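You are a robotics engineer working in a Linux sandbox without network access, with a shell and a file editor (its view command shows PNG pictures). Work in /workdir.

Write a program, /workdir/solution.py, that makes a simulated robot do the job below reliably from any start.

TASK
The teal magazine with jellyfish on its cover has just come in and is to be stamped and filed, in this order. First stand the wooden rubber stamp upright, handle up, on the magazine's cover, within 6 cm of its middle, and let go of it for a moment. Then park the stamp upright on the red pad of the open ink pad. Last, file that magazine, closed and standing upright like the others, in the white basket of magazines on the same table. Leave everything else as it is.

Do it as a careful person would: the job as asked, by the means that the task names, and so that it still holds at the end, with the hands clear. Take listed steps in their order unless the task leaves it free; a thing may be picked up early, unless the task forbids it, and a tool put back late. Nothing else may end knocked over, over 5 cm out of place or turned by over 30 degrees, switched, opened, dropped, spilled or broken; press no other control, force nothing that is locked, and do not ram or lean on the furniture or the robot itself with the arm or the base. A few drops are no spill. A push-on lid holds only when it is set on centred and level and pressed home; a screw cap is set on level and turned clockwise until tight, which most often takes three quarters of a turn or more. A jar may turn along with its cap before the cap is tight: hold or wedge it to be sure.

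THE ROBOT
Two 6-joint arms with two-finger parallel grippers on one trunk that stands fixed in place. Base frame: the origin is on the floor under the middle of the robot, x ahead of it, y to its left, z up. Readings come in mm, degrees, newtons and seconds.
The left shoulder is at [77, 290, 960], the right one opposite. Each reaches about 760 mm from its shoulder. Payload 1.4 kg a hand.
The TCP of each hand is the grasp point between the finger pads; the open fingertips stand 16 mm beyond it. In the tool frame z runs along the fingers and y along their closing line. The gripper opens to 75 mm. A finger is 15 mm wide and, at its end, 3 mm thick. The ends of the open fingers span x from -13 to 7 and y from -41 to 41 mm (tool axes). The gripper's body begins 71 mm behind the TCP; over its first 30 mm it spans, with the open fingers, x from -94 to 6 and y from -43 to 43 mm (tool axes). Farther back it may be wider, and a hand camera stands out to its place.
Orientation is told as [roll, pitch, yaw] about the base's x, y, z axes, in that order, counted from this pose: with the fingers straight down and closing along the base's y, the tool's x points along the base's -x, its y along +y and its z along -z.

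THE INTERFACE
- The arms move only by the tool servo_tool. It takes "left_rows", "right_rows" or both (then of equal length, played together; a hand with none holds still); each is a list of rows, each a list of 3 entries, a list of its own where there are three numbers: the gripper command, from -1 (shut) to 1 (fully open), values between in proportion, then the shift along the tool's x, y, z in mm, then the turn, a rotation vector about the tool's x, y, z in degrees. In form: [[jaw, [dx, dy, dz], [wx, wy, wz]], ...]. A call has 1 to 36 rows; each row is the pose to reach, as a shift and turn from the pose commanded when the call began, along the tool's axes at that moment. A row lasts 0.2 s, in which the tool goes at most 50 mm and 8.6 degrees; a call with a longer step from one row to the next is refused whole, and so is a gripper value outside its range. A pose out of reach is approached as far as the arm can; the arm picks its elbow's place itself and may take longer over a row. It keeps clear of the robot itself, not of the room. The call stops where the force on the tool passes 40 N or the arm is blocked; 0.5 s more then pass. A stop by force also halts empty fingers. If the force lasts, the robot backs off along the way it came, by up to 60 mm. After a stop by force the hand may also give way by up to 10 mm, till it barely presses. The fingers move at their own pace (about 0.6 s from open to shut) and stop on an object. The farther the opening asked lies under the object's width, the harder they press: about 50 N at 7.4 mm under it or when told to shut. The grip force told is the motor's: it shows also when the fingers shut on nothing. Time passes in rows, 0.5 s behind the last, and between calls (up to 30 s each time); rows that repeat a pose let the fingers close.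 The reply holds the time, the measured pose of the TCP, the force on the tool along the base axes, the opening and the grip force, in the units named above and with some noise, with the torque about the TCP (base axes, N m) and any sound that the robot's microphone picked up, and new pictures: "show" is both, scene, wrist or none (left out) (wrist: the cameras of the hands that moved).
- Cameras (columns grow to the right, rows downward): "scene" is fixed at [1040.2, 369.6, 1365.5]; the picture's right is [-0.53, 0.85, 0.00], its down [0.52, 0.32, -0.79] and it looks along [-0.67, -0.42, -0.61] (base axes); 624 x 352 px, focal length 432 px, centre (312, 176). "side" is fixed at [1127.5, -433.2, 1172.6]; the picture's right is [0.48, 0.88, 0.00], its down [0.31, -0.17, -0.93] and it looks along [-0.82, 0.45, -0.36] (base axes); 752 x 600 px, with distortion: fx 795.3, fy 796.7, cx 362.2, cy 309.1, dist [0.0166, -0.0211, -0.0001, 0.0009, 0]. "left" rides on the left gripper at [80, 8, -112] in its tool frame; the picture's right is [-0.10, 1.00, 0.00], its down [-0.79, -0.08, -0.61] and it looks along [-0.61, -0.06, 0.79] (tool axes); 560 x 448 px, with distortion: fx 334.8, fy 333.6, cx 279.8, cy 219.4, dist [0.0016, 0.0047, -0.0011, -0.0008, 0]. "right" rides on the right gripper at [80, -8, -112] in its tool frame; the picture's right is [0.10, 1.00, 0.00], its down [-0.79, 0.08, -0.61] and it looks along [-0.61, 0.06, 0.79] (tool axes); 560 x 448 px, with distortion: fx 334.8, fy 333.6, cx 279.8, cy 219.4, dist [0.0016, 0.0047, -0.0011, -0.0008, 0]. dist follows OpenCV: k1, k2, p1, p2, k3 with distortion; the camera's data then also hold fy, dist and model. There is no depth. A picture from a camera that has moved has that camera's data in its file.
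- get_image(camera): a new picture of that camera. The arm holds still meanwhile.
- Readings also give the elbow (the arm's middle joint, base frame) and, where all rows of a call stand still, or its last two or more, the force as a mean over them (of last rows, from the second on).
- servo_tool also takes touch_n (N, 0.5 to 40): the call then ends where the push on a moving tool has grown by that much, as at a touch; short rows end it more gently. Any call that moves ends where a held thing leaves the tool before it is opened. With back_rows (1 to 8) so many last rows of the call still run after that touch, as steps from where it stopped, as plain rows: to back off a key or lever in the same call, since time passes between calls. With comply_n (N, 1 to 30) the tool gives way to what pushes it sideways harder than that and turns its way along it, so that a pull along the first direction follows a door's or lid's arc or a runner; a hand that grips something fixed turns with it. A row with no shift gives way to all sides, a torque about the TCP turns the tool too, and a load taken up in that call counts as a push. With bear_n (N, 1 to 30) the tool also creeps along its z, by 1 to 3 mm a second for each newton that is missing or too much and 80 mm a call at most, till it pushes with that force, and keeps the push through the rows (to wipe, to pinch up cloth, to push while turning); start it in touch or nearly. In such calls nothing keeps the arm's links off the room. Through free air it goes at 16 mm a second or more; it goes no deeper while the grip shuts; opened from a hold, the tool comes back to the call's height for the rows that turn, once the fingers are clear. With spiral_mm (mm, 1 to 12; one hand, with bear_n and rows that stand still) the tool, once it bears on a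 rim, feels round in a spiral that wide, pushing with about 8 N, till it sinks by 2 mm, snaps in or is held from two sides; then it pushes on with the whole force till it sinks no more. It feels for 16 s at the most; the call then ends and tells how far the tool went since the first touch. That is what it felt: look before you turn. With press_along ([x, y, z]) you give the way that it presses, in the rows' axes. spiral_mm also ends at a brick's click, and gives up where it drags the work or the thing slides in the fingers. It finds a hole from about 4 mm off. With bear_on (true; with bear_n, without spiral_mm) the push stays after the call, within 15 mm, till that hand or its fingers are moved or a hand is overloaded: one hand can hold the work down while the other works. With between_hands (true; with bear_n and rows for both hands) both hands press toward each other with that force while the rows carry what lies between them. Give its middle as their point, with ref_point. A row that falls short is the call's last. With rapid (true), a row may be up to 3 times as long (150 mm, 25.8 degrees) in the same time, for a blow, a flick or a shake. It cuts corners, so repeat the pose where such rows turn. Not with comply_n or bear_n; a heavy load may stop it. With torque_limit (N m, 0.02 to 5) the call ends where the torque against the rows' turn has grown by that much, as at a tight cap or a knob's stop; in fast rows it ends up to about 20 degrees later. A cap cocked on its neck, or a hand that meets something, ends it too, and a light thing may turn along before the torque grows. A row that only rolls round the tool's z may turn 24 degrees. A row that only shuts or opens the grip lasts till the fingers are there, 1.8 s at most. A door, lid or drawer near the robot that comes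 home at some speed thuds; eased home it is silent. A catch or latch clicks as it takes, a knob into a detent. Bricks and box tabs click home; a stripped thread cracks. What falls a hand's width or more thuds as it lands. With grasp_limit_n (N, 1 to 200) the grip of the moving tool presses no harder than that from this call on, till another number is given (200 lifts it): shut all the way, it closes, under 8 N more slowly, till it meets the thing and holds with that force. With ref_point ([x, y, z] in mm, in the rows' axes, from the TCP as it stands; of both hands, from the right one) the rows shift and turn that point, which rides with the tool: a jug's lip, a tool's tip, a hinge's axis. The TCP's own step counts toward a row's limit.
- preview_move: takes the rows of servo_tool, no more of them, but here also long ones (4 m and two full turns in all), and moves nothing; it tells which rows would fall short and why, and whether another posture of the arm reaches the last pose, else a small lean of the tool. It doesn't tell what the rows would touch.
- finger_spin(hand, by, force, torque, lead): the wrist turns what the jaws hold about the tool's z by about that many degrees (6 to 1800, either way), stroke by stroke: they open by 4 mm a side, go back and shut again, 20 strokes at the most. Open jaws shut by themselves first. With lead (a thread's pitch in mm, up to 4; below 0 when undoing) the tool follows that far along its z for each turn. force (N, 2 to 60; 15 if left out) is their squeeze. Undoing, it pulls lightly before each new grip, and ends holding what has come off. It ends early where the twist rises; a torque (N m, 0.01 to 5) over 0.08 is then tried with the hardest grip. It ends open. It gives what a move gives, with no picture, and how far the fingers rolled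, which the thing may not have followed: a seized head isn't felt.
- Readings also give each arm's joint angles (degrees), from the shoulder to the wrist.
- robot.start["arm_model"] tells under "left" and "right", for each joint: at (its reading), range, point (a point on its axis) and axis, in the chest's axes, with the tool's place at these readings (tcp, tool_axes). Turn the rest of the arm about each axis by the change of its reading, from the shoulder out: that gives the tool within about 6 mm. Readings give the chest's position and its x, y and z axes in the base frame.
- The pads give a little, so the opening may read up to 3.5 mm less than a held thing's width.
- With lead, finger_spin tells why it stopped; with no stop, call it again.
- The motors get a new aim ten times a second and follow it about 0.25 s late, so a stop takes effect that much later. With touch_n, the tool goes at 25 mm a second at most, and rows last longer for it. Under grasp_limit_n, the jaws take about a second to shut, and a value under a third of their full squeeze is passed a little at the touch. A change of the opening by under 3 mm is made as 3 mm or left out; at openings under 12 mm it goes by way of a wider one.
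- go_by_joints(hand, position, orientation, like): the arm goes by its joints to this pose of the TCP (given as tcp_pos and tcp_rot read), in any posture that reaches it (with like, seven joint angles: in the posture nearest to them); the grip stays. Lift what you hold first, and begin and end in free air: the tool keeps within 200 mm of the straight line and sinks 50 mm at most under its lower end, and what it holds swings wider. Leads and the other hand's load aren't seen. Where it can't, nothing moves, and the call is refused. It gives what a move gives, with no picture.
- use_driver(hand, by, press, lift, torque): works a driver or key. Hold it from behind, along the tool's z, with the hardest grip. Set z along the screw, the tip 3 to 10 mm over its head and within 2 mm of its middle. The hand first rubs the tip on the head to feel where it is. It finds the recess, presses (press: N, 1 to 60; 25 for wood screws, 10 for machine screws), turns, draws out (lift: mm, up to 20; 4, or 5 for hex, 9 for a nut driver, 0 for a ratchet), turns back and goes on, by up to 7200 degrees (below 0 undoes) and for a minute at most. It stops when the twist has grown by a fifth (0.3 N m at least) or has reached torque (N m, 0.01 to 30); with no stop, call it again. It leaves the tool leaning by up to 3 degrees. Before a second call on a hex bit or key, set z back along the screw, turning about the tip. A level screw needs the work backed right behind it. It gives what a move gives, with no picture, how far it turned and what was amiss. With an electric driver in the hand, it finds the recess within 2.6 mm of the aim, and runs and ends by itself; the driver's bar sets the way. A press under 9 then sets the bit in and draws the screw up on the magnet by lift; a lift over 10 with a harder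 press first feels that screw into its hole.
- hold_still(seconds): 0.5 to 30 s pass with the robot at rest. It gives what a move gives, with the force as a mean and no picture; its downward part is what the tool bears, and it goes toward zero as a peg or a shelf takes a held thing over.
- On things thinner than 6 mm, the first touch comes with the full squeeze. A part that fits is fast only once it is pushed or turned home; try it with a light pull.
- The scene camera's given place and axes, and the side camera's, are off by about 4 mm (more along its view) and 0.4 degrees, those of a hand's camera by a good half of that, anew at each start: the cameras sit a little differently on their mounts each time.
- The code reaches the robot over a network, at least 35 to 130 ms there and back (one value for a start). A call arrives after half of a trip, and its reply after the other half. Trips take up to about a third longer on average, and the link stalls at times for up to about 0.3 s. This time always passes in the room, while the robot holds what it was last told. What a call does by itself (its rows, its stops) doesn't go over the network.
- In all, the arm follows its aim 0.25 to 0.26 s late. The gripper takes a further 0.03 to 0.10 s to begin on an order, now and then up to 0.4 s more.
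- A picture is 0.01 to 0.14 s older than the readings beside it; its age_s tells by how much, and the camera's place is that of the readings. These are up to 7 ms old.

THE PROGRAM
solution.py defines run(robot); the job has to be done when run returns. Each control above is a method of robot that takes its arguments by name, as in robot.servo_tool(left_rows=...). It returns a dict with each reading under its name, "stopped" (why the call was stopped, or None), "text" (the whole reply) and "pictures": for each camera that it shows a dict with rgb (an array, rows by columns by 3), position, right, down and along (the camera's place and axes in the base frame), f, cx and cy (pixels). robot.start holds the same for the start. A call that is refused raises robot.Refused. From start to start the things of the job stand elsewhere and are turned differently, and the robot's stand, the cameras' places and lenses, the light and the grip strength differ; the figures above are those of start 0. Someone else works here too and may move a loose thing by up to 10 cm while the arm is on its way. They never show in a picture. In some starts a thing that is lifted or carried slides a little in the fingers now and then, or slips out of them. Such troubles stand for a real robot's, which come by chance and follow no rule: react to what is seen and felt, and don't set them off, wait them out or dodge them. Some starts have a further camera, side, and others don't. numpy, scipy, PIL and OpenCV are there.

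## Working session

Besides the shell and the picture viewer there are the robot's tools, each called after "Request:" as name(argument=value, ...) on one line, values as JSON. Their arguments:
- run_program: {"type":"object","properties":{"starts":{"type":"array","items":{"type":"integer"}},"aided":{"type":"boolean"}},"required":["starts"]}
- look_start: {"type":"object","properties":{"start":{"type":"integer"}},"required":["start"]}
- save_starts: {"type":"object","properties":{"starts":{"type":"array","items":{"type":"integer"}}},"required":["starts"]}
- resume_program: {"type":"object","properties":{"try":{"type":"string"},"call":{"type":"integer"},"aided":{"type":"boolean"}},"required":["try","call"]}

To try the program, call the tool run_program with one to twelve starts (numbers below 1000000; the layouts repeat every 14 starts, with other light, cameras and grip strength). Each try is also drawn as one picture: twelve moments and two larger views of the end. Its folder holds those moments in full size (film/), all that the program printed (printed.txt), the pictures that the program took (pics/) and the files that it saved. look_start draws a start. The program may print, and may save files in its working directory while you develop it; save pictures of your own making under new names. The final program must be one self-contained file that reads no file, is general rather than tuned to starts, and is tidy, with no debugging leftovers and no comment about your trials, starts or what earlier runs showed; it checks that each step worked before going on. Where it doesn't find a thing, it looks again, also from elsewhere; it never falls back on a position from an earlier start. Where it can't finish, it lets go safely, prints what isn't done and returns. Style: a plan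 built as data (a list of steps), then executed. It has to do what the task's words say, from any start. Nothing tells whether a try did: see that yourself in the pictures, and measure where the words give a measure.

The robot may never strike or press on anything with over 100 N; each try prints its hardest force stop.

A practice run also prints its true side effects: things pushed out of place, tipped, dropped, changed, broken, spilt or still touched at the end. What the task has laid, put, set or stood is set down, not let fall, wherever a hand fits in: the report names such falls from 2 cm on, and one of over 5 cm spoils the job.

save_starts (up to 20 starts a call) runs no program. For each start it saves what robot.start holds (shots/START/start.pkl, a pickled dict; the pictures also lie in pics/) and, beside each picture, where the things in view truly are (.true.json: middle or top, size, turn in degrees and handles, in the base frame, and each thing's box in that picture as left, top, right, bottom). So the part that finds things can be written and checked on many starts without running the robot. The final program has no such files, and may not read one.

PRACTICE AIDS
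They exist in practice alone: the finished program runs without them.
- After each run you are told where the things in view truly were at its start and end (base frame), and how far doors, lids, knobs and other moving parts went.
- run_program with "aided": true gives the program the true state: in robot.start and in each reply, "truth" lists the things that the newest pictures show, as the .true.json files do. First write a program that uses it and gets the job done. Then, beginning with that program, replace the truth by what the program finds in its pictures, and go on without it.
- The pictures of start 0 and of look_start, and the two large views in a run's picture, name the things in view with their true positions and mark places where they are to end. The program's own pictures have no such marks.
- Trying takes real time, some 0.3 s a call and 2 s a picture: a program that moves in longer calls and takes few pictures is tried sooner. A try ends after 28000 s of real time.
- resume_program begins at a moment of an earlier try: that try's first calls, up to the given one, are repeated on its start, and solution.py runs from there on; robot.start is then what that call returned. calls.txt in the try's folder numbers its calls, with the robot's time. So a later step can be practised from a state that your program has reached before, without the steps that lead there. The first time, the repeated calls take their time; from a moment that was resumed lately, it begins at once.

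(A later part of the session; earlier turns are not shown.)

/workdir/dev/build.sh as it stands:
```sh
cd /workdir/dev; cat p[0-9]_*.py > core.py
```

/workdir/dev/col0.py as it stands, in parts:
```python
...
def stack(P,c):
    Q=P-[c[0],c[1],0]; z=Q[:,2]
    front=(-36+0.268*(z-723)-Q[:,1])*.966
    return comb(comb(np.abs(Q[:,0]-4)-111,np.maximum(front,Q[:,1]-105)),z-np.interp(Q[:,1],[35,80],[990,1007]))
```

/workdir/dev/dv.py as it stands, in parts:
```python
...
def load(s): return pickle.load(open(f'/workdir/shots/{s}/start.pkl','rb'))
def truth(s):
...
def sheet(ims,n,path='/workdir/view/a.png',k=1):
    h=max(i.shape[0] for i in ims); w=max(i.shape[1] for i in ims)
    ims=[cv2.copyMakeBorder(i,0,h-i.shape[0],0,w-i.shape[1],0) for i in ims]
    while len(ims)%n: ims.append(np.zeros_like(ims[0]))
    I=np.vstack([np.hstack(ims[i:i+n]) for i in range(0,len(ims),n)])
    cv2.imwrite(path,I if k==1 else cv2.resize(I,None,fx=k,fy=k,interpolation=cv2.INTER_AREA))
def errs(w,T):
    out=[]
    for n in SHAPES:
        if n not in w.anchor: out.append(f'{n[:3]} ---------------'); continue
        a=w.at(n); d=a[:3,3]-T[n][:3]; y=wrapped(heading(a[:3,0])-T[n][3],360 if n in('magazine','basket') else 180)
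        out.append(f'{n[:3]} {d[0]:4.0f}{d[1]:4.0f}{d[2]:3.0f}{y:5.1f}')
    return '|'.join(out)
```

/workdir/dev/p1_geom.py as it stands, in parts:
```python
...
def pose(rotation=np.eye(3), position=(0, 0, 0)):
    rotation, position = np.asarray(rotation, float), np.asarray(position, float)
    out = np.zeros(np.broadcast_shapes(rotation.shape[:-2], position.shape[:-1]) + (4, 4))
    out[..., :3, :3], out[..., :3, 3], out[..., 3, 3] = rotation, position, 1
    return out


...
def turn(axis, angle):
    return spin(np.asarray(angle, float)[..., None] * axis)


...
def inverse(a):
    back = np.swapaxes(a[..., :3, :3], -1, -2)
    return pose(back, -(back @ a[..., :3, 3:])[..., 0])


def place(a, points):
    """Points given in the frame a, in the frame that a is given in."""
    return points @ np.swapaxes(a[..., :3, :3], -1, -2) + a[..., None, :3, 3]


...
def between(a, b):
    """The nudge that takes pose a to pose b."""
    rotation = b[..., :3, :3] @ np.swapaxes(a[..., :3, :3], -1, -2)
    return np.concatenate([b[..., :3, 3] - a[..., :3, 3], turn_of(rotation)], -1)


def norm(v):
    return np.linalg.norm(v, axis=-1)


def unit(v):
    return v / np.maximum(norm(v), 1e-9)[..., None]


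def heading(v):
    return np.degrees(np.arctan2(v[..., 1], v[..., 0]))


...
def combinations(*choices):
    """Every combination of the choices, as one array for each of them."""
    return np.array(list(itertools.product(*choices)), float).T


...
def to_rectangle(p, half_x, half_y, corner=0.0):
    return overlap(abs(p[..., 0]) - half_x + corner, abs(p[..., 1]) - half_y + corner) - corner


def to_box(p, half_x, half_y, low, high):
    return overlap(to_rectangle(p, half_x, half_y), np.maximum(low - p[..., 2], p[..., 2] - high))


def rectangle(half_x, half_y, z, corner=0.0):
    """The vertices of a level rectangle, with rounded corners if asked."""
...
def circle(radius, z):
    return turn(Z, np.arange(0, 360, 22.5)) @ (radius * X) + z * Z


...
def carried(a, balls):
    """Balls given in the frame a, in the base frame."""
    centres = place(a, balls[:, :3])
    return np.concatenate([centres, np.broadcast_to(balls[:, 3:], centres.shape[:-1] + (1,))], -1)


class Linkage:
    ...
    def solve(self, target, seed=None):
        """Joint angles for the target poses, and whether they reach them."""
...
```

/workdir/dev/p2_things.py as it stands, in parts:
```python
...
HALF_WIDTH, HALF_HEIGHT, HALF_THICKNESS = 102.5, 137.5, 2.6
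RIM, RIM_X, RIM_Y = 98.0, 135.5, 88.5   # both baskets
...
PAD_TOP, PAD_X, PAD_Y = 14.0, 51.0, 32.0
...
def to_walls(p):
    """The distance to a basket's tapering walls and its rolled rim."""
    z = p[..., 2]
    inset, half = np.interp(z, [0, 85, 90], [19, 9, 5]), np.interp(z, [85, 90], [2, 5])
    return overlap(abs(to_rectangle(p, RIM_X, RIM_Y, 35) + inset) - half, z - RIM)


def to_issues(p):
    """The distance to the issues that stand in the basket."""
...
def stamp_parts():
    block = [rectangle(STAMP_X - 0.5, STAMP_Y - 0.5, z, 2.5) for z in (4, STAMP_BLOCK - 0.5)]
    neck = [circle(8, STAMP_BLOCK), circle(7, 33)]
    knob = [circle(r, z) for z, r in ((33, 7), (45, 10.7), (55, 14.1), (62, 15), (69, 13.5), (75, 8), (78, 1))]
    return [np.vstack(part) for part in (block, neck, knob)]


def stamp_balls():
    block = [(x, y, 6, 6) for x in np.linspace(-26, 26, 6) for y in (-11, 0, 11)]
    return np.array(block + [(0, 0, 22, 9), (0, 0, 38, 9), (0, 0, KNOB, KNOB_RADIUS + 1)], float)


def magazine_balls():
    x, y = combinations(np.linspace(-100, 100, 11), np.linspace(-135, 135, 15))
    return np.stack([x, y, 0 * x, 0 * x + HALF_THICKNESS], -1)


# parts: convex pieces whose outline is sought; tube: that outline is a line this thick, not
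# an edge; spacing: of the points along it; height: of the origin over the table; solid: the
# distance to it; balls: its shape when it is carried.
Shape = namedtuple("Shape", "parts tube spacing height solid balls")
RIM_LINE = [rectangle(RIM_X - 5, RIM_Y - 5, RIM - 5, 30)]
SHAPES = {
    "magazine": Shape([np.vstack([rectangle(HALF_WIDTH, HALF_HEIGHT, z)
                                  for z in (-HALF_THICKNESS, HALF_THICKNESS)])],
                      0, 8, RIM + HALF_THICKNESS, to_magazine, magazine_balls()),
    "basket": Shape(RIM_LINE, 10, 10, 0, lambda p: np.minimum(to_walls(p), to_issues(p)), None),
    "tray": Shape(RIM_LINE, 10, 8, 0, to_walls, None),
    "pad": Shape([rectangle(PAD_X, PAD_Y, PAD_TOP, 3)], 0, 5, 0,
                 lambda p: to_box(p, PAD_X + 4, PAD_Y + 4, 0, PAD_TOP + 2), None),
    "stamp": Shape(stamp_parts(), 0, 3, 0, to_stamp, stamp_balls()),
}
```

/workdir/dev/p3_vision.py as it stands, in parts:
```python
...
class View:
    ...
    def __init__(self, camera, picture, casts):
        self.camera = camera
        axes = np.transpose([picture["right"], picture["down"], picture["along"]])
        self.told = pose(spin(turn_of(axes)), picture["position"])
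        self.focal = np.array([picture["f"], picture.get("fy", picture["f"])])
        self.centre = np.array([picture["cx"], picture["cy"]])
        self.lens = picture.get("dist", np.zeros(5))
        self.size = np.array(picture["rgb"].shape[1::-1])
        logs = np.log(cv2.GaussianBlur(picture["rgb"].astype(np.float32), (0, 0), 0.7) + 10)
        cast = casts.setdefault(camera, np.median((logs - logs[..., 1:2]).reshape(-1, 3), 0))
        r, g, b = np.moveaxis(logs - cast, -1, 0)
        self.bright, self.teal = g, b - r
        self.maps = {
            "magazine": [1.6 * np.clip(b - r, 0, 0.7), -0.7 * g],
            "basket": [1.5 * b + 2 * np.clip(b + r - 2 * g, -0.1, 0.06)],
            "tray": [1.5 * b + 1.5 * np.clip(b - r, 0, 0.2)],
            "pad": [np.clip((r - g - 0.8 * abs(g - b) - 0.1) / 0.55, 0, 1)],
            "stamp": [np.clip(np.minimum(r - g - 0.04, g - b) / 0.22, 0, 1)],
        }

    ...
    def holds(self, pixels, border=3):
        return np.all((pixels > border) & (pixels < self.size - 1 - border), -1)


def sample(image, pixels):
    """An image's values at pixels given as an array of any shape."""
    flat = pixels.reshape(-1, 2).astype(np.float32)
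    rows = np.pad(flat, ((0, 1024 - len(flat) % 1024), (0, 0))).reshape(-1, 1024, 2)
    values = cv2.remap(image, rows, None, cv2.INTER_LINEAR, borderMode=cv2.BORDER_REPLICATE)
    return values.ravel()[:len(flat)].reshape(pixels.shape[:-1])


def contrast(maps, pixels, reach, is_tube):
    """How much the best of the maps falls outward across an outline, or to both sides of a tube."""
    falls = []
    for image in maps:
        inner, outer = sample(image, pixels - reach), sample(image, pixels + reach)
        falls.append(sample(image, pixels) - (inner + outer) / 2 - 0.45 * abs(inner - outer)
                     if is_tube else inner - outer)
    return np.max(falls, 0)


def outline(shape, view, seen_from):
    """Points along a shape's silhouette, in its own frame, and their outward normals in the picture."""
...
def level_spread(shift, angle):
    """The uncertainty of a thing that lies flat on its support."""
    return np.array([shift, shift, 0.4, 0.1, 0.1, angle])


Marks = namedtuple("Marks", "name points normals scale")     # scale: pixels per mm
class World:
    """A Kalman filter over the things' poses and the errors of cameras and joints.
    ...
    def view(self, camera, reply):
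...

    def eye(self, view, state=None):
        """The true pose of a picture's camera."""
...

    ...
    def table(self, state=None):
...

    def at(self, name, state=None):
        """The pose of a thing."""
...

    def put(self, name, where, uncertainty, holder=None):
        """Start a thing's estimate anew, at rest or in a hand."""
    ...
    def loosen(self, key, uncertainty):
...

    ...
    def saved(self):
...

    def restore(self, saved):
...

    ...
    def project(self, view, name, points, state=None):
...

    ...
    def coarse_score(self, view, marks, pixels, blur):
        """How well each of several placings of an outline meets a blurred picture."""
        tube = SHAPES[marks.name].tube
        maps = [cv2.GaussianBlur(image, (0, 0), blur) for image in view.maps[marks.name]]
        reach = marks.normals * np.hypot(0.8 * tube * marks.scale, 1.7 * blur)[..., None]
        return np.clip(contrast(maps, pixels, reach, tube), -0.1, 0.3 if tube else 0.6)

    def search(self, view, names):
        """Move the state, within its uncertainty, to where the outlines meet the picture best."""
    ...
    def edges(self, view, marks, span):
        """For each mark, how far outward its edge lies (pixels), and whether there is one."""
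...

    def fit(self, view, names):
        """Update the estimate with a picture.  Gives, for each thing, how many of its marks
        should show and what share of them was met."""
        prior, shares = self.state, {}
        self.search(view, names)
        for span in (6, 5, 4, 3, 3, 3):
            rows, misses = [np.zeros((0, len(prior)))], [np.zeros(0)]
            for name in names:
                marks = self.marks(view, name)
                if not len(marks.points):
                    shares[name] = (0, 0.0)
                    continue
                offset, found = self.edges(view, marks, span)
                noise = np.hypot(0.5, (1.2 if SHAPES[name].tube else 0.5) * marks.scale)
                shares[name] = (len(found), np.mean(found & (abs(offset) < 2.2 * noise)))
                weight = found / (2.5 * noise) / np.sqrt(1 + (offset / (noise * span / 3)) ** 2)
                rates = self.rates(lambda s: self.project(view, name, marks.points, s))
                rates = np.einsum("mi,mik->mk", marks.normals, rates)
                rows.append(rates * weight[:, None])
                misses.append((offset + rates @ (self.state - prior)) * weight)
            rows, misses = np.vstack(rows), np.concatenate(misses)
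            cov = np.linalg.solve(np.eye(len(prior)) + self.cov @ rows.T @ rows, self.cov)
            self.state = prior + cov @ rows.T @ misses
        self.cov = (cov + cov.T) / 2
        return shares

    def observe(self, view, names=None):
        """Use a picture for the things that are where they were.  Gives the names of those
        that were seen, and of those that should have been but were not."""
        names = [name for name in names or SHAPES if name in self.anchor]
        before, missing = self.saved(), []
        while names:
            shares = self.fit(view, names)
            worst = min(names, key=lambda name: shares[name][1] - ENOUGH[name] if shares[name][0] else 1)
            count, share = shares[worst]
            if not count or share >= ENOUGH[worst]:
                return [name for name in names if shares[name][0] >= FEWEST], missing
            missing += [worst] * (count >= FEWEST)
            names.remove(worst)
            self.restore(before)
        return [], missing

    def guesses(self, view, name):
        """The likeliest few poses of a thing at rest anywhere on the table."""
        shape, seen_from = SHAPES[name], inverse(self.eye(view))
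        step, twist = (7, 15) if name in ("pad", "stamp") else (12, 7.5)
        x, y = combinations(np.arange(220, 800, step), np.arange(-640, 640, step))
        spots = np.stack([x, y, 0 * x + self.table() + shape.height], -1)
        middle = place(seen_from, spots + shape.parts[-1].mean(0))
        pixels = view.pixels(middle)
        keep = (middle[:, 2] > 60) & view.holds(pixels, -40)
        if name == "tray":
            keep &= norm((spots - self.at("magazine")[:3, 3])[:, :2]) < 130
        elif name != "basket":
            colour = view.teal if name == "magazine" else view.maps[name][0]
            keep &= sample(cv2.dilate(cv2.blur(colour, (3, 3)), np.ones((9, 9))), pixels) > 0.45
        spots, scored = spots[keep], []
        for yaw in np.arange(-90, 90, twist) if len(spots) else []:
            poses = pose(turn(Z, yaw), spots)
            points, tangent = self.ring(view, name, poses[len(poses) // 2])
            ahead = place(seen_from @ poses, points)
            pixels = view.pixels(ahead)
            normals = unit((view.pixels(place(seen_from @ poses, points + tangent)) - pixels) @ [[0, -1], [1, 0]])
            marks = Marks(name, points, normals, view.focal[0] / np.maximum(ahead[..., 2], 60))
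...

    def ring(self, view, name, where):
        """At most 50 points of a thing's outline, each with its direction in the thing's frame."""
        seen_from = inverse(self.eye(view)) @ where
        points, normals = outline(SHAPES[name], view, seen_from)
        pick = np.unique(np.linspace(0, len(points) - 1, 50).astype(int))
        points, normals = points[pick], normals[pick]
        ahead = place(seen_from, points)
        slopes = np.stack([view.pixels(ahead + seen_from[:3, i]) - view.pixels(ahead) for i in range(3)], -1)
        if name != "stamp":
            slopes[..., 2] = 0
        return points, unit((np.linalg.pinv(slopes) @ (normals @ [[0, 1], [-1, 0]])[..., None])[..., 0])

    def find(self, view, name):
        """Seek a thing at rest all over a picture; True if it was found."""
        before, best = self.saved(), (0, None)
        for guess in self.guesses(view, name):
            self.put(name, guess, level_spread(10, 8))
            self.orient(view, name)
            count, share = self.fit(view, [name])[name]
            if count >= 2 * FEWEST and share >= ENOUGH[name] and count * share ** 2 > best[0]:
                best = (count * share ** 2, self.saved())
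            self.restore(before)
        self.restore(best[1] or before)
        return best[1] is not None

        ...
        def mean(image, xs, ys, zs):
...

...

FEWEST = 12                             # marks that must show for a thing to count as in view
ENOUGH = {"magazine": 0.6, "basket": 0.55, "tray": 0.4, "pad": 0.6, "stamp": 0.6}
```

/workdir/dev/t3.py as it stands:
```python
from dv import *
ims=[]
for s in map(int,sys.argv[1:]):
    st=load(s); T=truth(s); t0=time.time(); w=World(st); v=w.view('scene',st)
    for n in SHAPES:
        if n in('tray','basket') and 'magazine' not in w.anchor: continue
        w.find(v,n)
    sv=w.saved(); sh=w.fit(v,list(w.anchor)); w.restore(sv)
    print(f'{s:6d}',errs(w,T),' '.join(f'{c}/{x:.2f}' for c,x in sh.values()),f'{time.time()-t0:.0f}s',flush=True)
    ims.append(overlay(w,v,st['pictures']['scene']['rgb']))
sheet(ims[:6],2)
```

```bash
cd /workdir/dev; export OPENBLAS_NUM_THREADS=1
python3 - <<'E'
s=open('p3_vision.py').read()
s=s.replace('''            "basket": [1.5 * b + 2 * np.clip(b + r - 2 * g, -0.1, 0.06)],
            "tray": [1.5 * b + 1.5 * np.clip(b - r, 0, 0.2)],
''','''            "basket": [1.5 * b + 2 * np.clip(b + r - 2 * g, -0.1, 0.06),
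                       np.clip(2 - np.hypot(b - r - 0.03, g - r + 0.02) / 0.08, 0, 1)],
            "tray": [np.clip(g - r, 0, 0.18) * 2 + np.clip(b - r, 0, 0.18) * 2],
''')
s=s.replace('''    """How much the best of the maps falls outward across an outline, or to both sides of a tube."""
    falls = []
    for image in maps:
        inner, outer = sample(image, pixels - reach), sample(image, pixels + reach)
        falls.append(sample(image, pixels) - (inner + outer) / 2 - 0.45 * abs(inner - outer)
                     if is_tube else inner - outer)
    return np.max(falls, 0)
''','''    """How much the best of the maps falls outward across an outline.  For a tube: how much
    the first map falls to both sides, where the second tells that the colour is right."""
    if not is_tube:
        return np.max([sample(image, pixels - reach) - sample(image, pixels + reach) for image in maps], 0)
    inner, middle, outer = (sample(maps[0], pixels + k * reach) for k in (-1, 0, 1))
    return (middle - (inner + outer) / 2 - 0.45 * abs(inner - outer)) * sample(maps[1], pixels)
''')
s=s.replace("np.ones((9, 9))), pixels) > 0.45","np.ones((9, 9))), pixels) > 0.35")
s=s.replace('''            if name == "tray":
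                score *= to_rectangle(place(inverse(self.at("magazine")) @ poses, points), HALF_WIDTH, HALF_HEIGHT) > 8
''','''            if name == "tray":
                lid = self.project(view, "magazine", rectangle(HALF_WIDTH + 8, HALF_HEIGHT + 8, 0))
                score *= sample(cv2.fillConvexPoly(np.ones_like(view.teal), lid.astype(np.int32), 0), pixels)
''')
s=s.replace('''        if name != "stamp":
            slopes[..., 2] = 0
''','''        if name not in ("stamp", "tray"):
            slopes[..., 2] = 0
''')
open('p3_vision.py','w').write(s)
s=open('p2_things.py').read()
s=s.replace('''RIM_LINE = [rectangle(RIM_X - 5, RIM_Y - 5, RIM - 5, 30)]
''','')
s=s.replace('''    "basket": Shape(RIM_LINE, 10, 10, 0, lambda p: np.minimum(to_walls(p), to_issues(p)), None),
    "tray": Shape(RIM_LINE, 10, 8, 0, to_walls, None),
''','''    "basket": Shape([rectangle(RIM_X - 5, RIM_Y - 5, RIM - 5, 30)], 10, 10, 0,
                    lambda p: np.minimum(to_walls(p), to_issues(p)), None),
    "tray": Shape([np.vstack([rectangle(RIM_X - inset, RIM_Y - inset, z, 35 - inset)
                              for inset, z in ((18, 1), (1.5, 89.5), (0, 93), (1.5, 96.5), (5, RIM))])],
                  0, 10, 0, to_walls, None),
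''')
open('p2_things.py','w').write(s)
E
sh build.sh
python3 t3.py $(seq 0 13) > /tmp/a.txt & python3 t3.py 6 7 $(seq 14 27) 1000 1001 54321 777777 999999 31337 > /tmp/b.txt; wait; cat /tmp/a.txt; tail -n +3 /tmp/b.txt
```

```text
     0 mag  -16 -10 -1 -0.0|bas  -14  -6 -1  0.1|tra  -17 -13 -1 -0.4|pad  -20 -15 -1 -0.9|sta  -23  -6 -1 -1.9 121/0.88 49/0.80 48/0.75 43/0.84 60/0.72 4s
     1 mag   -5   0 -1  0.2|bas   -8   2 -1  0.2|tra   -6  -3 -1 -0.7|pad   -5  -5 -1 -0.1|sta   -7  -1 -1  7.0 121/0.79 51/0.84 31/0.81 65/1.00 51/0.90 4s
     2 mag  -13  -6 -2  0.3|bas  -14  -2 -1  0.1|tra  -13  -5 -1  1.2|pad  -12  -9 -1 -2.8|sta  -15  -5 -1 15.4 121/0.83 50/0.72 47/0.51 65/0.60 75/0.83 4s
     3 mag   -2   5  1 -0.2|bas -191 334  1 -0.4|tra   -2   4  1 -0.4|pad   -2   6  1  0.1|sta   -6   7  1 -8.4 121/0.85 39/0.59 47/0.81 65/1.00 66/0.89 4s
     4 mag   -7 -11 -0  0.3|bas -122 214 -0 -0.1|tra  -10 -10 -0  0.7|pad   -7 -15 -0  1.6|sta  -10 -12 -0-10.8 121/0.97 49/0.57 31/0.77 65/0.95 76/0.80 4s
     5 mag   -5  17 -2  0.3|bas   -9  20 -2  0.4|tra   -5  18 -2  1.3|pad   -5  11 -2  2.0|sta   -7  18 -2 26.1 121/1.00 49/0.82 39/0.92 65/0.89 32/0.97 4s
     6 mag -301 460  1 90.2|bas    4   1  1-179.1|tra ---------------|pad    8   3  1  0.2|sta --------------- 79/0.75 60/0.68 65/1.00 3s
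     7 mag   -5   1 -2  0.1|bas   -8   4 -2  0.1|tra   -8   1 -2  0.5|pad   -4  -1 -2  0.3|sta   -5   1 -2  1.9 121/0.87 51/0.86 31/1.00 65/0.88 37/0.97 4s
     8 mag   -9   5 -1 -0.1|bas   -9  11 -1  0.2|tra   -7   6 -1  0.5|pad   -8   3 -1  0.1|sta  -10   8 -1 -8.4 121/0.79 49/0.71 52/0.73 65/0.98 64/0.80 4s
     9 mag   -3   6 -1  0.3|bas   -7   8 -1  0.5|tra   -5   4 -1 -0.0|pad   -3   4 -1 -1.4|sta   -5   5 -1 -7.5 121/0.74 51/0.86 31/0.90 65/0.97 56/0.80 4s
    10 mag   -2   1 -1 -0.2|bas   -5   3 -1  0.1|tra   -4   0 -1 -0.2|pad   -1   0 -1 -0.3|sta   -2   1 -1 -3.3 121/0.69 50/0.86 44/0.61 61/1.00 47/0.98 4s
    11 mag    3  -3 -2  0.2|bas    0   0 -2  0.0|tra   -5  -4 -2 -0.2|pad    4  -6 -2  2.0|sta    1  -3 -2 12.0 121/0.85 49/0.86 32/0.81 65/0.80 84/0.81 4s
    12 mag  -15  13 -2 -0.2|bas  -17  18 -2 -0.2|tra  -14  15 -2  0.8|pad  -14  11 -2 -1.2|sta --------------- 121/0.84 50/0.88 48/0.79 65/1.00 4s
    13 mag   -9   9 -0 -0.3|bas -140 311 -0 -0.8|tra   -9  14 -0  2.9|pad  -11   9 -0 -1.7|sta   -9  12 -0  6.4 121/0.79 39/0.67 30/0.70 65/0.94 63/0.89 4s
    14 mag   -7  -0 -0  0.2|bas -232 297 -0 -0.3|tra   -7  -1 -0 -0.2|pad   -5  -1 -0 -0.2|sta  -10   1 -0 -7.1 121/0.88 47/0.66 44/0.73 65/1.00 85/0.85 4s
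    15 mag   -3   2 -2  0.2|bas   -6   5 -2  0.2|tra   -4   1 -2 -0.9|pad   -2   1 -2 -0.2|sta   -3   2 -2  5.4 121/0.87 53/0.85 36/0.97 65/1.00 54/0.93 4s
    16 mag    1  -0  1 -0.0|bas ---------------|tra   -2   2  1  1.7|pad    1  -2  1 -0.6|sta   -1   1  1  4.2 121/0.81 31/0.90 65/1.00 86/0.86 3s
    17 mag   -3  -1 -1  0.0|bas   -6   2 -1  0.3|tra   -4  -6 -1 -3.1|pad   -1  -1 -1  0.3|sta   -4  -1 -1 19.5 121/0.74 50/0.86 39/0.72 65/1.00 42/1.00 4s
    18 mag   -5   6 -1  0.0|bas   -7  10 -1  0.1|tra  -12  10 -1  3.0|pad   -4   4 -1  1.2|sta   -6   8 -1-11.6 121/0.79 49/0.76 33/0.79 65/0.98 67/0.81 4s
    19 mag   -4  16 -0  0.2|bas   -9  20 -0 -0.1|tra   -6  15 -0 -0.6|pad   -4  13 -0  2.3|sta --------------- 121/0.97 54/0.74 36/0.94 65/0.80 4s
    20 mag   -7  -1 -0  0.1|bas   -8   2 -0  0.0|tra   -8  -2 -0 -0.4|pad   -7  -3 -0 -0.2|sta  -14  -2 -0  7.8 121/0.82 50/0.86 31/0.94 65/1.00 45/0.84 4s
    21 mag  -12   8 -3  0.2|bas  -15  11 -3 -0.1|tra  -13   7 -3 -0.5|pad  -10   7 -3 -0.3|sta  -13   8 -3 -0.7 121/0.83 50/0.74 30/0.97 65/0.86 49/0.86 4s
    22 mag  -10   6 -4 -0.5|bas  -10   9 -3 -0.3|tra  -18   3 -4 -2.7|pad  -12   6 -3  0.2|sta  -12   8 -4-10.5 121/0.82 50/0.86 32/0.84 65/1.00 77/0.73 4s
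    23 mag  -10  -3 -1  0.1|bas  -10   1 -0  0.1|tra   -9  -3 -1  0.5|pad   -5  -6 -0  0.8|sta  -12  -1 -1 -0.7 121/0.85 49/0.76 52/0.62 65/0.72 39/0.92 4s
    24 mag   -8  -3 -1  0.1|bas  -11  -1 -1  0.4|tra  -10  -6 -1 -1.3|pad   -6  -5 -1  0.7|sta   -7  -5 -1 -2.0 121/0.75 50/0.88 46/0.72 65/1.00 47/0.94 4s
    25 mag   -7  -6  1  0.4|bas   -9  -3  1 -0.2|tra   -7  -6  1  0.5|pad   -6 -10  1  1.4|sta  -11  -5  1 15.6 121/0.88 50/0.72 47/0.74 65/1.00 68/0.87 4s
    26 mag  -13   5 -2  0.2|bas  -14   9 -1 -0.2|tra  -13   4 -1  0.0|pad  -14   2 -1 -1.2|sta  -22   4 -1-36.4 121/0.86 49/0.69 45/0.73 65/0.95 27/0.85 4s
    27 mag   -3   9 -2  0.2|bas   -5  12 -2  0.1|tra   -3   9 -2 -0.2|pad   -3   7 -2 -0.4|sta   -3   9 -2 -0.6 121/0.73 51/0.84 45/0.87 65/1.00 45/0.89 4s
  1000 mag    6  -1 -1  1.2|bas    2   1 -1  0.7|tra    7  -3 -1 -0.8|pad   10  -2 -1  0.0|sta    7  -5 -1  4.8 121/0.76 52/0.87 34/0.94 65/1.00 41/0.90 4s
  1001 mag   -3   7 -0  0.4|bas ---------------|tra   -4   7 -0  0.4|pad   -1   7 -0 -0.4|sta   -6   8 -0 11.7 121/0.82 31/1.00 65/0.88 46/0.89 3s
 54321 mag  -11  -6  0  0.0|bas  -13  -2  0  0.1|tra  -12  -5  0 -0.3|pad  -12  -8  0 -0.5|sta -128 469  0 42.0 121/0.72 50/0.88 47/0.91 65/0.86 51/0.69 3s
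777777 mag   -2  -2 -1  0.3|bas   -6   1 -0  0.6|tra   -4  -5 -0 -0.8|pad   -2  -5 -0 -1.1|sta --------------- 121/0.74 51/0.84 34/1.00 65/0.89 3s
999999 mag   -5   1 -1  0.5|bas   -9   5 -0  0.1|tra   -7  -1 -1 -2.0|pad   -4  -0 -0  0.7|sta --------------- 121/0.84 51/0.84 33/0.91 65/1.00 4s
 31337 mag   -0   8 -2 -0.4|bas   -2  12 -2 -0.4|tra   -2   7 -2 -0.8|pad   -2   4 -2  1.6|sta   -0  10 -2  9.2 121/1.00 54/0.80 39/0.95 65/0.83 34/1.00 4s
```

View /workdir/view/a.png

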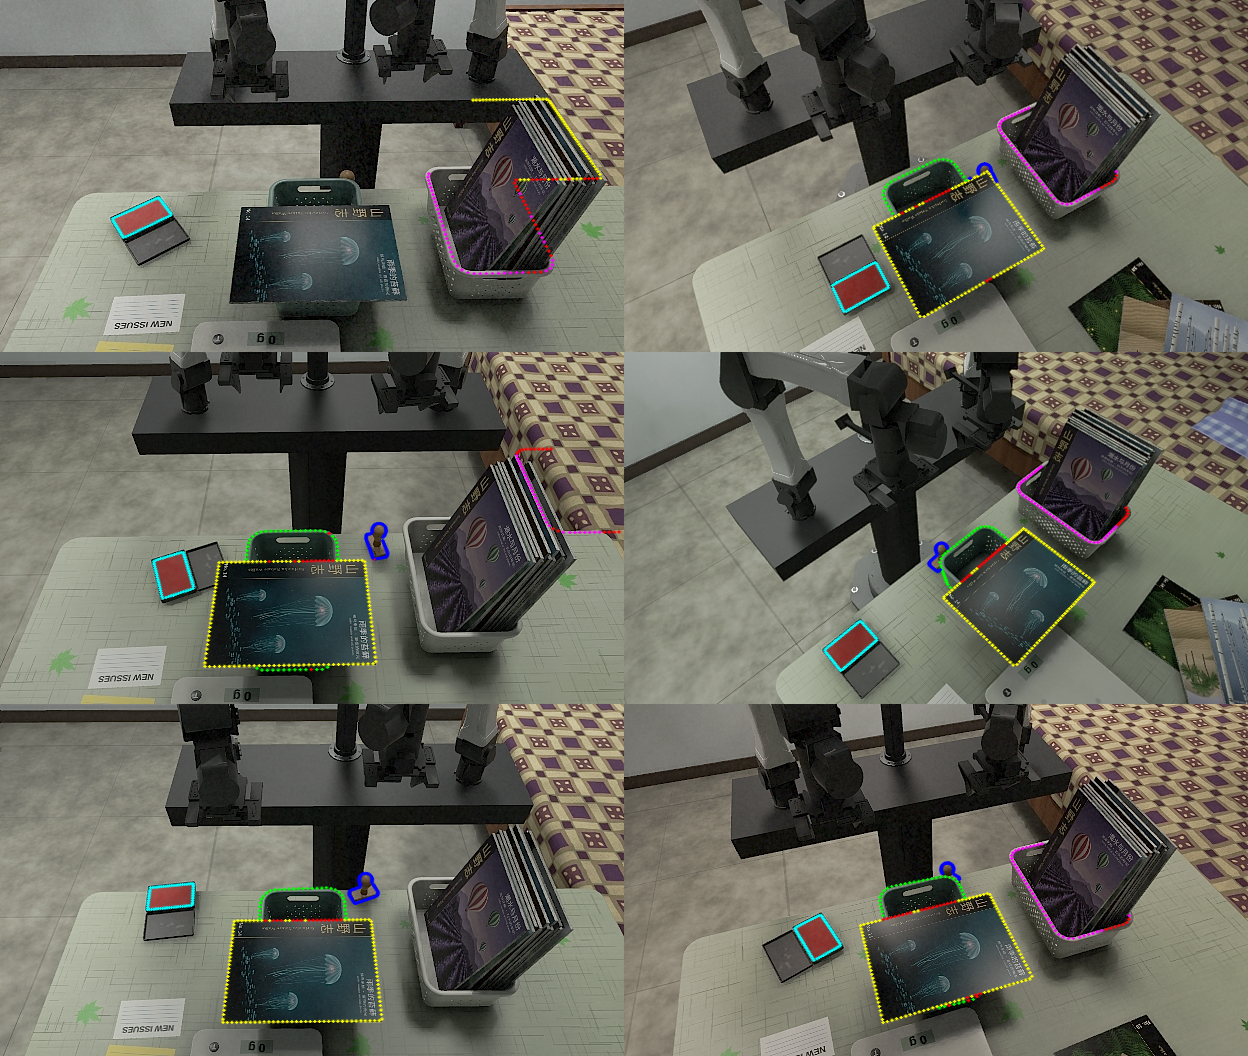

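```bash
cd /workdir/dev; export OPENBLAS_NUM_THREADS=1
python3 - <<'E'
s=open('p3_vision.py').read()
a=s.index('    def guesses(self'); b=s.index('    def ring(self')
s=s[:a]+'''    def guesses(self, view, name, near, radius):
        """The likeliest few poses of a thing at rest within a radius of a point."""
        shape, seen_from = SHAPES[name], inverse(self.eye(view))
        small = name in ("pad", "stamp")
        step, yaws = (7, np.arange(-90, 90, 15)) if small else (10, np.arange(-42, 43, 6))
        x, y = combinations(np.arange(270 if small else 380, 780, step), np.arange(-580, 580, step))
        spots = np.stack([x, y, 0 * x + self.table() + shape.height], -1)
        spots = spots[norm(spots[:, :2] - near[:2]) < radius]
        middle = shape.parts[-1].mean(0)
        inside = place(seen_from, spots[:, None] + middle + circle(0.5 * shape.radius, 0))
        pixels = view.pixels(inside)
        shown = view.holds(pixels) & (inside[..., 2] > 60)
        colour = np.sum(sample(view.colours[name], pixels) * shown, 1) / np.maximum(shown.sum(1), 1)
        spots, scored = spots[colour > 0.3], []
        for yaw in yaws if len(spots) else []:
            poses = pose(turn(Z, yaw), spots)
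            points, tangent = self.ring(view, name, poses[np.argmax(colour[colour > 0.3])])
            ahead = place(seen_from @ poses, points)
            pixels = view.pixels(ahead)
            onward = view.pixels(place(seen_from @ poses, points + tangent))
            marks = Marks(name, points, unit((onward - pixels) @ [[0, -1], [1, 0]]),
                          view.focal[0] / np.maximum(ahead[..., 2], 60))
            blur = max(1, 0.3 * step * np.median(marks.scale))
            score = self.coarse_score(view, marks, pixels, blur) * view.holds(pixels)
            if name == "tray":
                lid = self.project(view, "magazine", rectangle(HALF_WIDTH + 8, HALF_HEIGHT + 8, 0))
                score *= sample(cv2.fillConvexPoly(np.ones(view.size[::-1]), lid.astype(np.int32), 0), pixels)
            score = score.mean(1)
            scored += [(score[i], poses[i]) for i in np.argsort(-score)[:12]]
        out = []
        for _, guess in sorted(scored, key=lambda pair: -pair[0]):
            if len(out) < 6 and all(norm(between(guess, other)) > 3 * step for other in out):
                out.append(guess)
        return out

'''+s[b:]
a=s.index('    def find(self'); b=s.index('FEWEST = 12')
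s=s[:a]+'''    def find(self, view, name, near=np.zeros(3), radius=np.inf):
        """Seek a thing at rest in a picture; True if it was found."""
        before, best = self.saved(), (0, None)
        for guess in self.guesses(view, name, near, radius):
            self.put(name, guess, level_spread(10, 8))
            count, share = self.fit(view, [name])[name]
            if count >= 2 * FEWEST and share >= ENOUGH[name] and count * share ** 3 > best[0]:
                self.loosen(name, level_spread(1.5, 150 / SHAPES[name].radius))
                best = (count * share ** 3, self.saved())
            self.restore(before)
        self.restore(best[1] or before)
        return best[1] is not None


'''+s[b:]
s=s.replace('''        self.bright, self.teal = g, b - r
''','''        teal = np.clip(np.minimum(g - r, b - r) / 0.25, 0, 1)
        white = np.clip(2 - np.hypot(b - r - 0.03, g - r + 0.02) / 0.08, 0, 1)
        red = np.clip((r - g - 0.8 * abs(g - b) - 0.1) / 0.55, 0, 1)
        wood = np.clip(np.minimum(r - g - 0.04, g - b) / 0.22, 0, 1)
        self.colours = {"magazine": teal, "basket": np.ones_like(g), "tray": teal, "pad": red, "stamp": wood}
''')
s=s.replace('''[1.5 * b + 2 * np.clip(b + r - 2 * g, -0.1, 0.06),
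                       np.clip(2 - np.hypot(b - r - 0.03, g - r + 0.02) / 0.08, 0, 1)],''','''[1.5 * b + 2 * np.clip(b + r - 2 * g, -0.1, 0.06), white],''')
s=s.replace('''            "pad": [np.clip((r - g - 0.8 * abs(g - b) - 0.1) / 0.55, 0, 1)],
            "stamp": [np.clip(np.minimum(r - g - 0.04, g - b) / 0.22, 0, 1)],
''','''            "pad": [red],
            "stamp": [wood],
''')
s=s.replace('ENOUGH = {"magazine": 0.6, "basket": 0.55, "tray": 0.4, "pad": 0.6, "stamp": 0.6}','ENOUGH = {"magazine": 0.6, "basket": 0.6, "tray": 0.5, "pad": 0.55, "stamp": 0.55}')
s=s.replace("-0.1, 0.3 if tube else 0.6)","-0.1, 0.2 if tube else 0.5)")
open('p3_vision.py','w').write(s)
s=open('p2_things.py').read()
a=s.index('# parts: convex')
s=s[:a]+'''# parts: convex pieces whose outline is sought; tube: that outline is a line this thick, not
# an edge; spacing: of the points along it; radius: of its last part, roughly; height: of the
# origin over the table; solid: the distance to it; balls: its shape when it is carried.
Shape = namedtuple("Shape", "parts tube spacing radius height solid balls")
SHAPES = {
    "magazine": Shape([np.vstack([rectangle(HALF_WIDTH, HALF_HEIGHT, z)
                                  for z in (-HALF_THICKNESS, HALF_THICKNESS)])],
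                      0, 8, 130, RIM + HALF_THICKNESS, to_magazine, magazine_balls()),
    "basket": Shape([rectangle(RIM_X - 5, RIM_Y - 5, RIM - 5, 30)], 10, 10, 130, 0,
                    lambda p: np.minimum(to_walls(p), to_issues(p)), None),
    "tray": Shape([np.vstack([rectangle(RIM_X - inset, RIM_Y - inset, z, 35 - inset)
                              for inset, z in ((18, 1), (1.5, 89.5), (0, 93), (1.5, 96.5), (5, RIM))])],
                  0, 10, 130, 0, to_walls, None),
    "pad": Shape([rectangle(PAD_X, PAD_Y, PAD_TOP, 3)], 0, 5, 45, 0,
                 lambda p: to_box(p, PAD_X + 4, PAD_Y + 4, 0, PAD_TOP + 2), None),
    "stamp": Shape(stamp_parts(), 0, 3, 15, 0, to_stamp, stamp_balls()),
}
'''
open('p2_things.py','w').write(s)
s=open('t3.py').read()
s=s.replace("""        if n in('tray','basket') and 'magazine' not in w.anchor: continue
        w.find(v,n)""","""        if n=='tray':
            if 'magazine' in w.anchor: w.find(v,n,w.at('magazine')[:3,3],130)
        else: w.find(v,n)""")
open('t3.py','w').write(s)
E
sh build.sh
python3 t3.py $(seq 0 16) > /tmp/a.txt & python3 t3.py $(seq 17 27) 1000 1001 54321 777777 999999 31337 > /tmp/b.txt; wait; cat /tmp/a.txt /tmp/b.txt | cut -c1-105
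```

```text
     0 mag  -25  -7 -1 -0.1|bas  -22  -3 -1 -0.1|tra  -26  -5 -1  1.0|pad  -30 -11 -1 -0.0|sta  -32  -2 -
     1 mag   -5   2 -1  0.3|bas   -9   4 -1  0.1|tra   -6  -1 -1 -0.7|pad   -5  -4 -1 -0.2|sta   -8  -0 -
     2 mag  -29  -8 -1  0.3|bas  -34  -3 -1 -0.1|tra  -39   1 -1  6.2|pad ---------------|sta  -35  -7 -1
     3 mag  -11   2  1 -0.2|bas  -11   6  1 -0.8|tra  -11   1  1 -0.4|pad  -12   2  1  0.2|sta  -15   4  
     4 mag  -12  -6 -0  0.0|bas  -13  -4 -0 -0.1|tra  -15  -4 -0  2.3|pad  -12  -9 -0  1.9|sta  -14  -5 -
     5 mag   -7  10 -2  0.3|bas  -11  11 -2  0.6|tra   -7  10 -2  1.3|pad   -7   4 -2  2.2|sta   -9   9 -
     6 mag  -19  -2  1  0.5|bas  -21   2  1  1.2|tra  -20  -2  1  0.2|pad  -16  -4  1  0.5|sta  -24  -2  
     7 mag   12   1 -3 -0.1|bas   10   3 -2  0.3|tra   10  -0 -2 -0.3|pad   13  -1 -2  0.2|sta   14   0 -
     8 mag  -11  13 -1 -0.3|bas   -9  19 -1 -0.1|tra   -9  14 -1  0.3|pad  -10  12 -1  0.3|sta  -10  15 -
     9 mag   -3   6 -1  0.3|bas   -8   8 -1  0.6|tra   -6   4 -1 -0.2|pad   -2   5 -1  1.2|sta   -6   5 -
    10 mag  -17   2 -1  0.0|bas  -21   6 -1  0.1|tra  -38  28 -1 19.5|pad  -17   1 -1 -0.4|sta  -19   4 -
    11 mag   -5  -4 -1  0.4|bas   -9  -2 -1  0.2|tra  -14  -4 -1  1.0|pad   -3  -8 -1  2.2|sta   -9  -5 -
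    12 mag  -12   8 -2 -0.1|bas  -14  13 -2 -0.0|tra  -10   9 -2  1.0|pad  -10   7 -2 -0.8|sta ----------
    13 mag   -8  13 -0 -0.3|bas   -9  16 -0 -0.4|tra   -7  13 -0  0.6|pad   -9  13 -0 -1.2|sta   -7  15 -
    14 mag   -9  -1 -0  0.3|bas ---------------|tra  -13   4 -0  4.3|pad   -8  -2 -0 -0.1|sta  -13   0 -0
    15 mag   -6   6 -1  0.2|bas   -8   9 -1  0.2|tra   -7   6 -1 -0.1|pad   -5   4 -1 -0.0|sta   -6   6 -
    16 mag    8   0  0 -0.0|bas ---------------|tra    7   2  0  1.8|pad   11  -1  0 -0.6|sta    9   1  0
    17 mag   -2   1 -1 -0.0|bas   -5   5 -1  0.3|tra   -3  -3 -1 -2.8|pad   -0   1 -1  0.3|sta   -3   2 -
    18 mag  -10   4 -1  0.1|bas  -12   8 -1  0.1|tra  -18   9 -1  4.0|pad   -9   1 -1  1.9|sta  -11   6 -
    19 mag   -8   8 -1  0.3|bas  -13  11 -0  0.0|tra   -9   7 -1 -0.9|pad   -9   6 -1  0.9|sta ----------
    20 mag  -20  -1  0  0.1|bas  -21   2  0 -0.1|tra  -22  -2  0 -0.2|pad  -23  -4  0 -0.7|sta  -29  -2  
    21 mag  -11   1 -3  0.2|bas  -13   4 -3  0.1|tra  -12  -1 -3 -1.2|pad   -9  -1 -3 -0.0|sta  -11   1 -
    22 mag  -12   4 -4 -0.4|bas  -15   7 -3 -0.2|tra  -21   0 -3 -2.9|pad  -14   3 -3  0.4|sta  -15   5 -
    23 mag  -19  -5 -0  0.2|bas  -19  -1 -0  0.2|tra  -26 -20 -0 -9.4|pad  -15  -9 -0 -3.4|sta  -22  -3 -
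    24 mag  -27  -3 -1  0.3|bas  -29   1 -1  0.3|tra  -33  11 -1 10.2|pad  -26  -5 -1  0.8|sta  -28  -3 -
    25 mag   -8  -2  1  0.3|bas  -10   1  1 -0.2|tra   -8  -2  1  0.6|pad   -7  -6  1  1.4|sta  -11  -2  
    26 mag   -8   3 -2  0.2|bas ---------------|tra   -7   2 -2  0.0|pad   -8   1 -2 -0.9|sta  -17   3 -2
    27 mag  -16   5 -2  0.3|bas  -19   9 -2  0.2|tra  -17   4 -2 -0.6|pad  -16   2 -2 -0.2|sta  -18   5 -
  1000 mag    1  -1 -0  1.2|bas   -3   1 -0  0.6|tra    2  -2 -0 -0.6|pad    4  -2 -0 -0.1|sta    1  -4 -
  1001 mag   -1   2 -1  0.4|bas   -6   5 -0  0.7|tra   -2   1 -0  0.2|pad    1   0 -0  0.2|sta   -3   2 -
 54321 mag  -26 -14  0  0.3|bas  -28 -10  0  0.2|tra  -28 -17  0 -1.6|pad  -27 -18  0 -0.2|sta  -36 -14  
777777 mag   -4  -5 -1  0.3|bas   -8  -2 -1  0.6|tra   -7  -6 -1  0.0|pad   -3  -9 -1  0.5|sta   -3  -6 -
999999 mag   -7   3 -1  0.4|bas  -11   7 -0  0.1|tra   -9   1 -0 -1.4|pad   -6   0 -0  0.3|sta   -6   4 -
 31337 mag    1   8 -2 -0.4|bas   -1  12 -2 -0.4|tra    0   7 -2 -0.7|pad   -1   4 -2  1.9|sta    1  11 -
```

```bash
cd /workdir/dev; export OPENBLAS_NUM_THREADS=1
python3 - <<'E'
s=open('p3_vision.py').read()
a=s.index('    def fit(self'); b=s.index('    def observe(self')
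s=s[:a]+'''    def fit(self, view, names):
        """Update the estimate with a picture.  Gives, for each thing, how many of its marks
        should show and what share of them was met."""
        prior, shares = self.state, {}
        self.search(view, names)
        for span in (6, 5, 4, 3, 3, 3):
            weighted = [np.zeros((0, len(prior) + 1))]
            for name in names:
                marks = self.marks(view, name)
                offset, found = self.edges(view, marks, span)
                noise = np.hypot(0.5, (1.2 if SHAPES[name].tube else 0.5) * marks.scale)
                swell = np.clip(np.median(offset[found]), -1, 1) if found.any() else 0
                miss = (offset - swell) / noise
                shares[name] = (len(found), np.sum(found & (abs(miss) < 2.2)) / max(len(found), 1))
                rates = self.rates(lambda state: self.project(view, name, marks.points, state))
                rates = np.einsum("mi,mik->mk", marks.normals, rates)
                weight = found / (2.5 * noise) / np.hypot(1, miss * 3 / span)
                rows = np.column_stack([rates, offset + rates @ (self.state - prior)]) * weight[:, None]
                # Blur swells or shrinks a whole outline by about a pixel: that tells little.
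                common = unit(weight)
                weighted.append(rows - (1 - 1 / np.hypot(1, norm(weight))) * np.outer(common, common @ rows))
            rows, misses = np.hsplit(np.vstack(weighted), [-1])
            cov = np.linalg.solve(np.eye(len(prior)) + self.cov @ rows.T @ rows, self.cov)
            self.state = prior + cov @ rows.T @ misses[:, 0]
        self.cov = (cov + cov.T) / 2
        return shares

'''+s[b:]
open('p3_vision.py','w').write(s)
E
sh build.sh
cat > t9.py <<'E'
from dv import *
ims=[]
for s in (14,16,26,2):
    st=load(s); T=truth(s); w=World(st); v=w.view('scene',st); w.find(v,'magazine'); print(errs(w,T)); n='basket' if s!=2 else 'pad'
    for g in w.guesses(v,n,np.zeros(3),1e9):
        sv=w.saved(); w.put(n,g,level_spread(10,8)); sh=w.fit(v,[n]); print(s,g[:2,3]-T[n][:2],round(heading(g[:3,0])),w.at(n)[:2,3]-T[n][:2],sh); w.restore(sv)
    m=v.maps[n]; ims.append(np.dstack([np.clip((m[0]-m[0].min())/np.ptp(m[0])*255,0,255)]*2+[m[-1]*255]).astype(np.uint8)[60:,:])
sheet(ims,2)
E
python3 t9.py
```

```text
mag   -9   0  0  0.2|bas ---------------|tra ---------------|pad ---------------|sta ---------------
14 [-150.  250.] 0 [-157.4  249.7] {'basket': (48, np.float64(0.5208333333333334))}
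14 [-150.  320.] 0 [-149.4  319.6] {'basket': (41, np.float64(0.5609756097560976))}
14 [-20.   0.] 0 [-13.2   2. ] {'basket': (49, np.float64(0.8571428571428571))}
14 [-110.  320.] 0 [-110.9  319.5] {'basket': (39, np.float64(0.4358974358974359))}
14 [-110.  250.] 0 [-115.2  250.1] {'basket': (46, np.float64(0.4782608695652174))}
14 [-150.  110.] 0 [-139.3  103. ] {'basket': (49, np.float64(0.22448979591836735))}
mag  -20   1 -0 -0.1|bas ---------------|tra ---------------|pad ---------------|sta ---------------
16 [-100.  300.] 0 [-110.6  299.4] {'basket': (43, np.float64(0.5581395348837209))}
16 [-100.  260.] 0 [-102.  258.] {'basket': (47, np.float64(0.44680851063829785))}
16 [-30.  10.] 0 [-23.3   8.9] {'basket': (49, np.float64(0.8571428571428571))}
16 [  10. -160.] 0 [   4.8 -164. ] {'basket': (25, np.float64(0.28))}
16 [-60. 300.] 0 [-59.8 300.4] {'basket': (41, np.float64(0.3902439024390244))}
16 [140. 180.] 42 [142.2 176. ] {'basket': (31, np.float64(0.45161290322580644))}
mag  -18   2 -1  0.1|bas ---------------|tra ---------------|pad ---------------|sta ---------------
26 [   0. -160.] 0 [  -1.6 -159.9] {'basket': (24, np.float64(0.16666666666666666))}
26 [-150.  260.] 0 [-148.3  260.6] {'basket': (47, np.float64(0.425531914893617))}
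26 [-140.  140.] 0 [-141.7  137.8] {'basket': (49, np.float64(0.20408163265306123))}
26 [-90. 260.] 0 [-88.6 261. ] {'basket': (43, np.float64(0.37209302325581395))}
26 [-110.  130.] -42 [-111.1  131.4] {'basket': (49, np.float64(0.16326530612244897))}
26 [ 70. 170.] -42 [ 70. 170.] {'basket': (49, np.float64(0.4897959183673469))}
mag    5  -7 -0  0.0|bas ---------------|tra ---------------|pad ---------------|sta ---------------
2 [10. -7.] -90 [ 8.2 -6.2] {'pad': (65, np.float64(0.9846153846153847))}
2 [10. -7.] 75 [ 8.  -6.1] {'pad': (65, np.float64(0.9846153846153847))}
2 [3. 7.] -75 [ 5.9 -2. ] {'pad': (65, np.float64(0.9846153846153847))}
2 [10. -7.] -60 [ 8.5 -6.4] {'pad': (65, np.float64(0.9846153846153847))}
2 [ 10. -28.] -75 [  7.6 -13.2] {'pad': (65, np.float64(0.9846153846153847))}
2 [-11.  14.] 0 [-11.7  12.9] {'pad': (65, np.float64(0.4153846153846154))}
```

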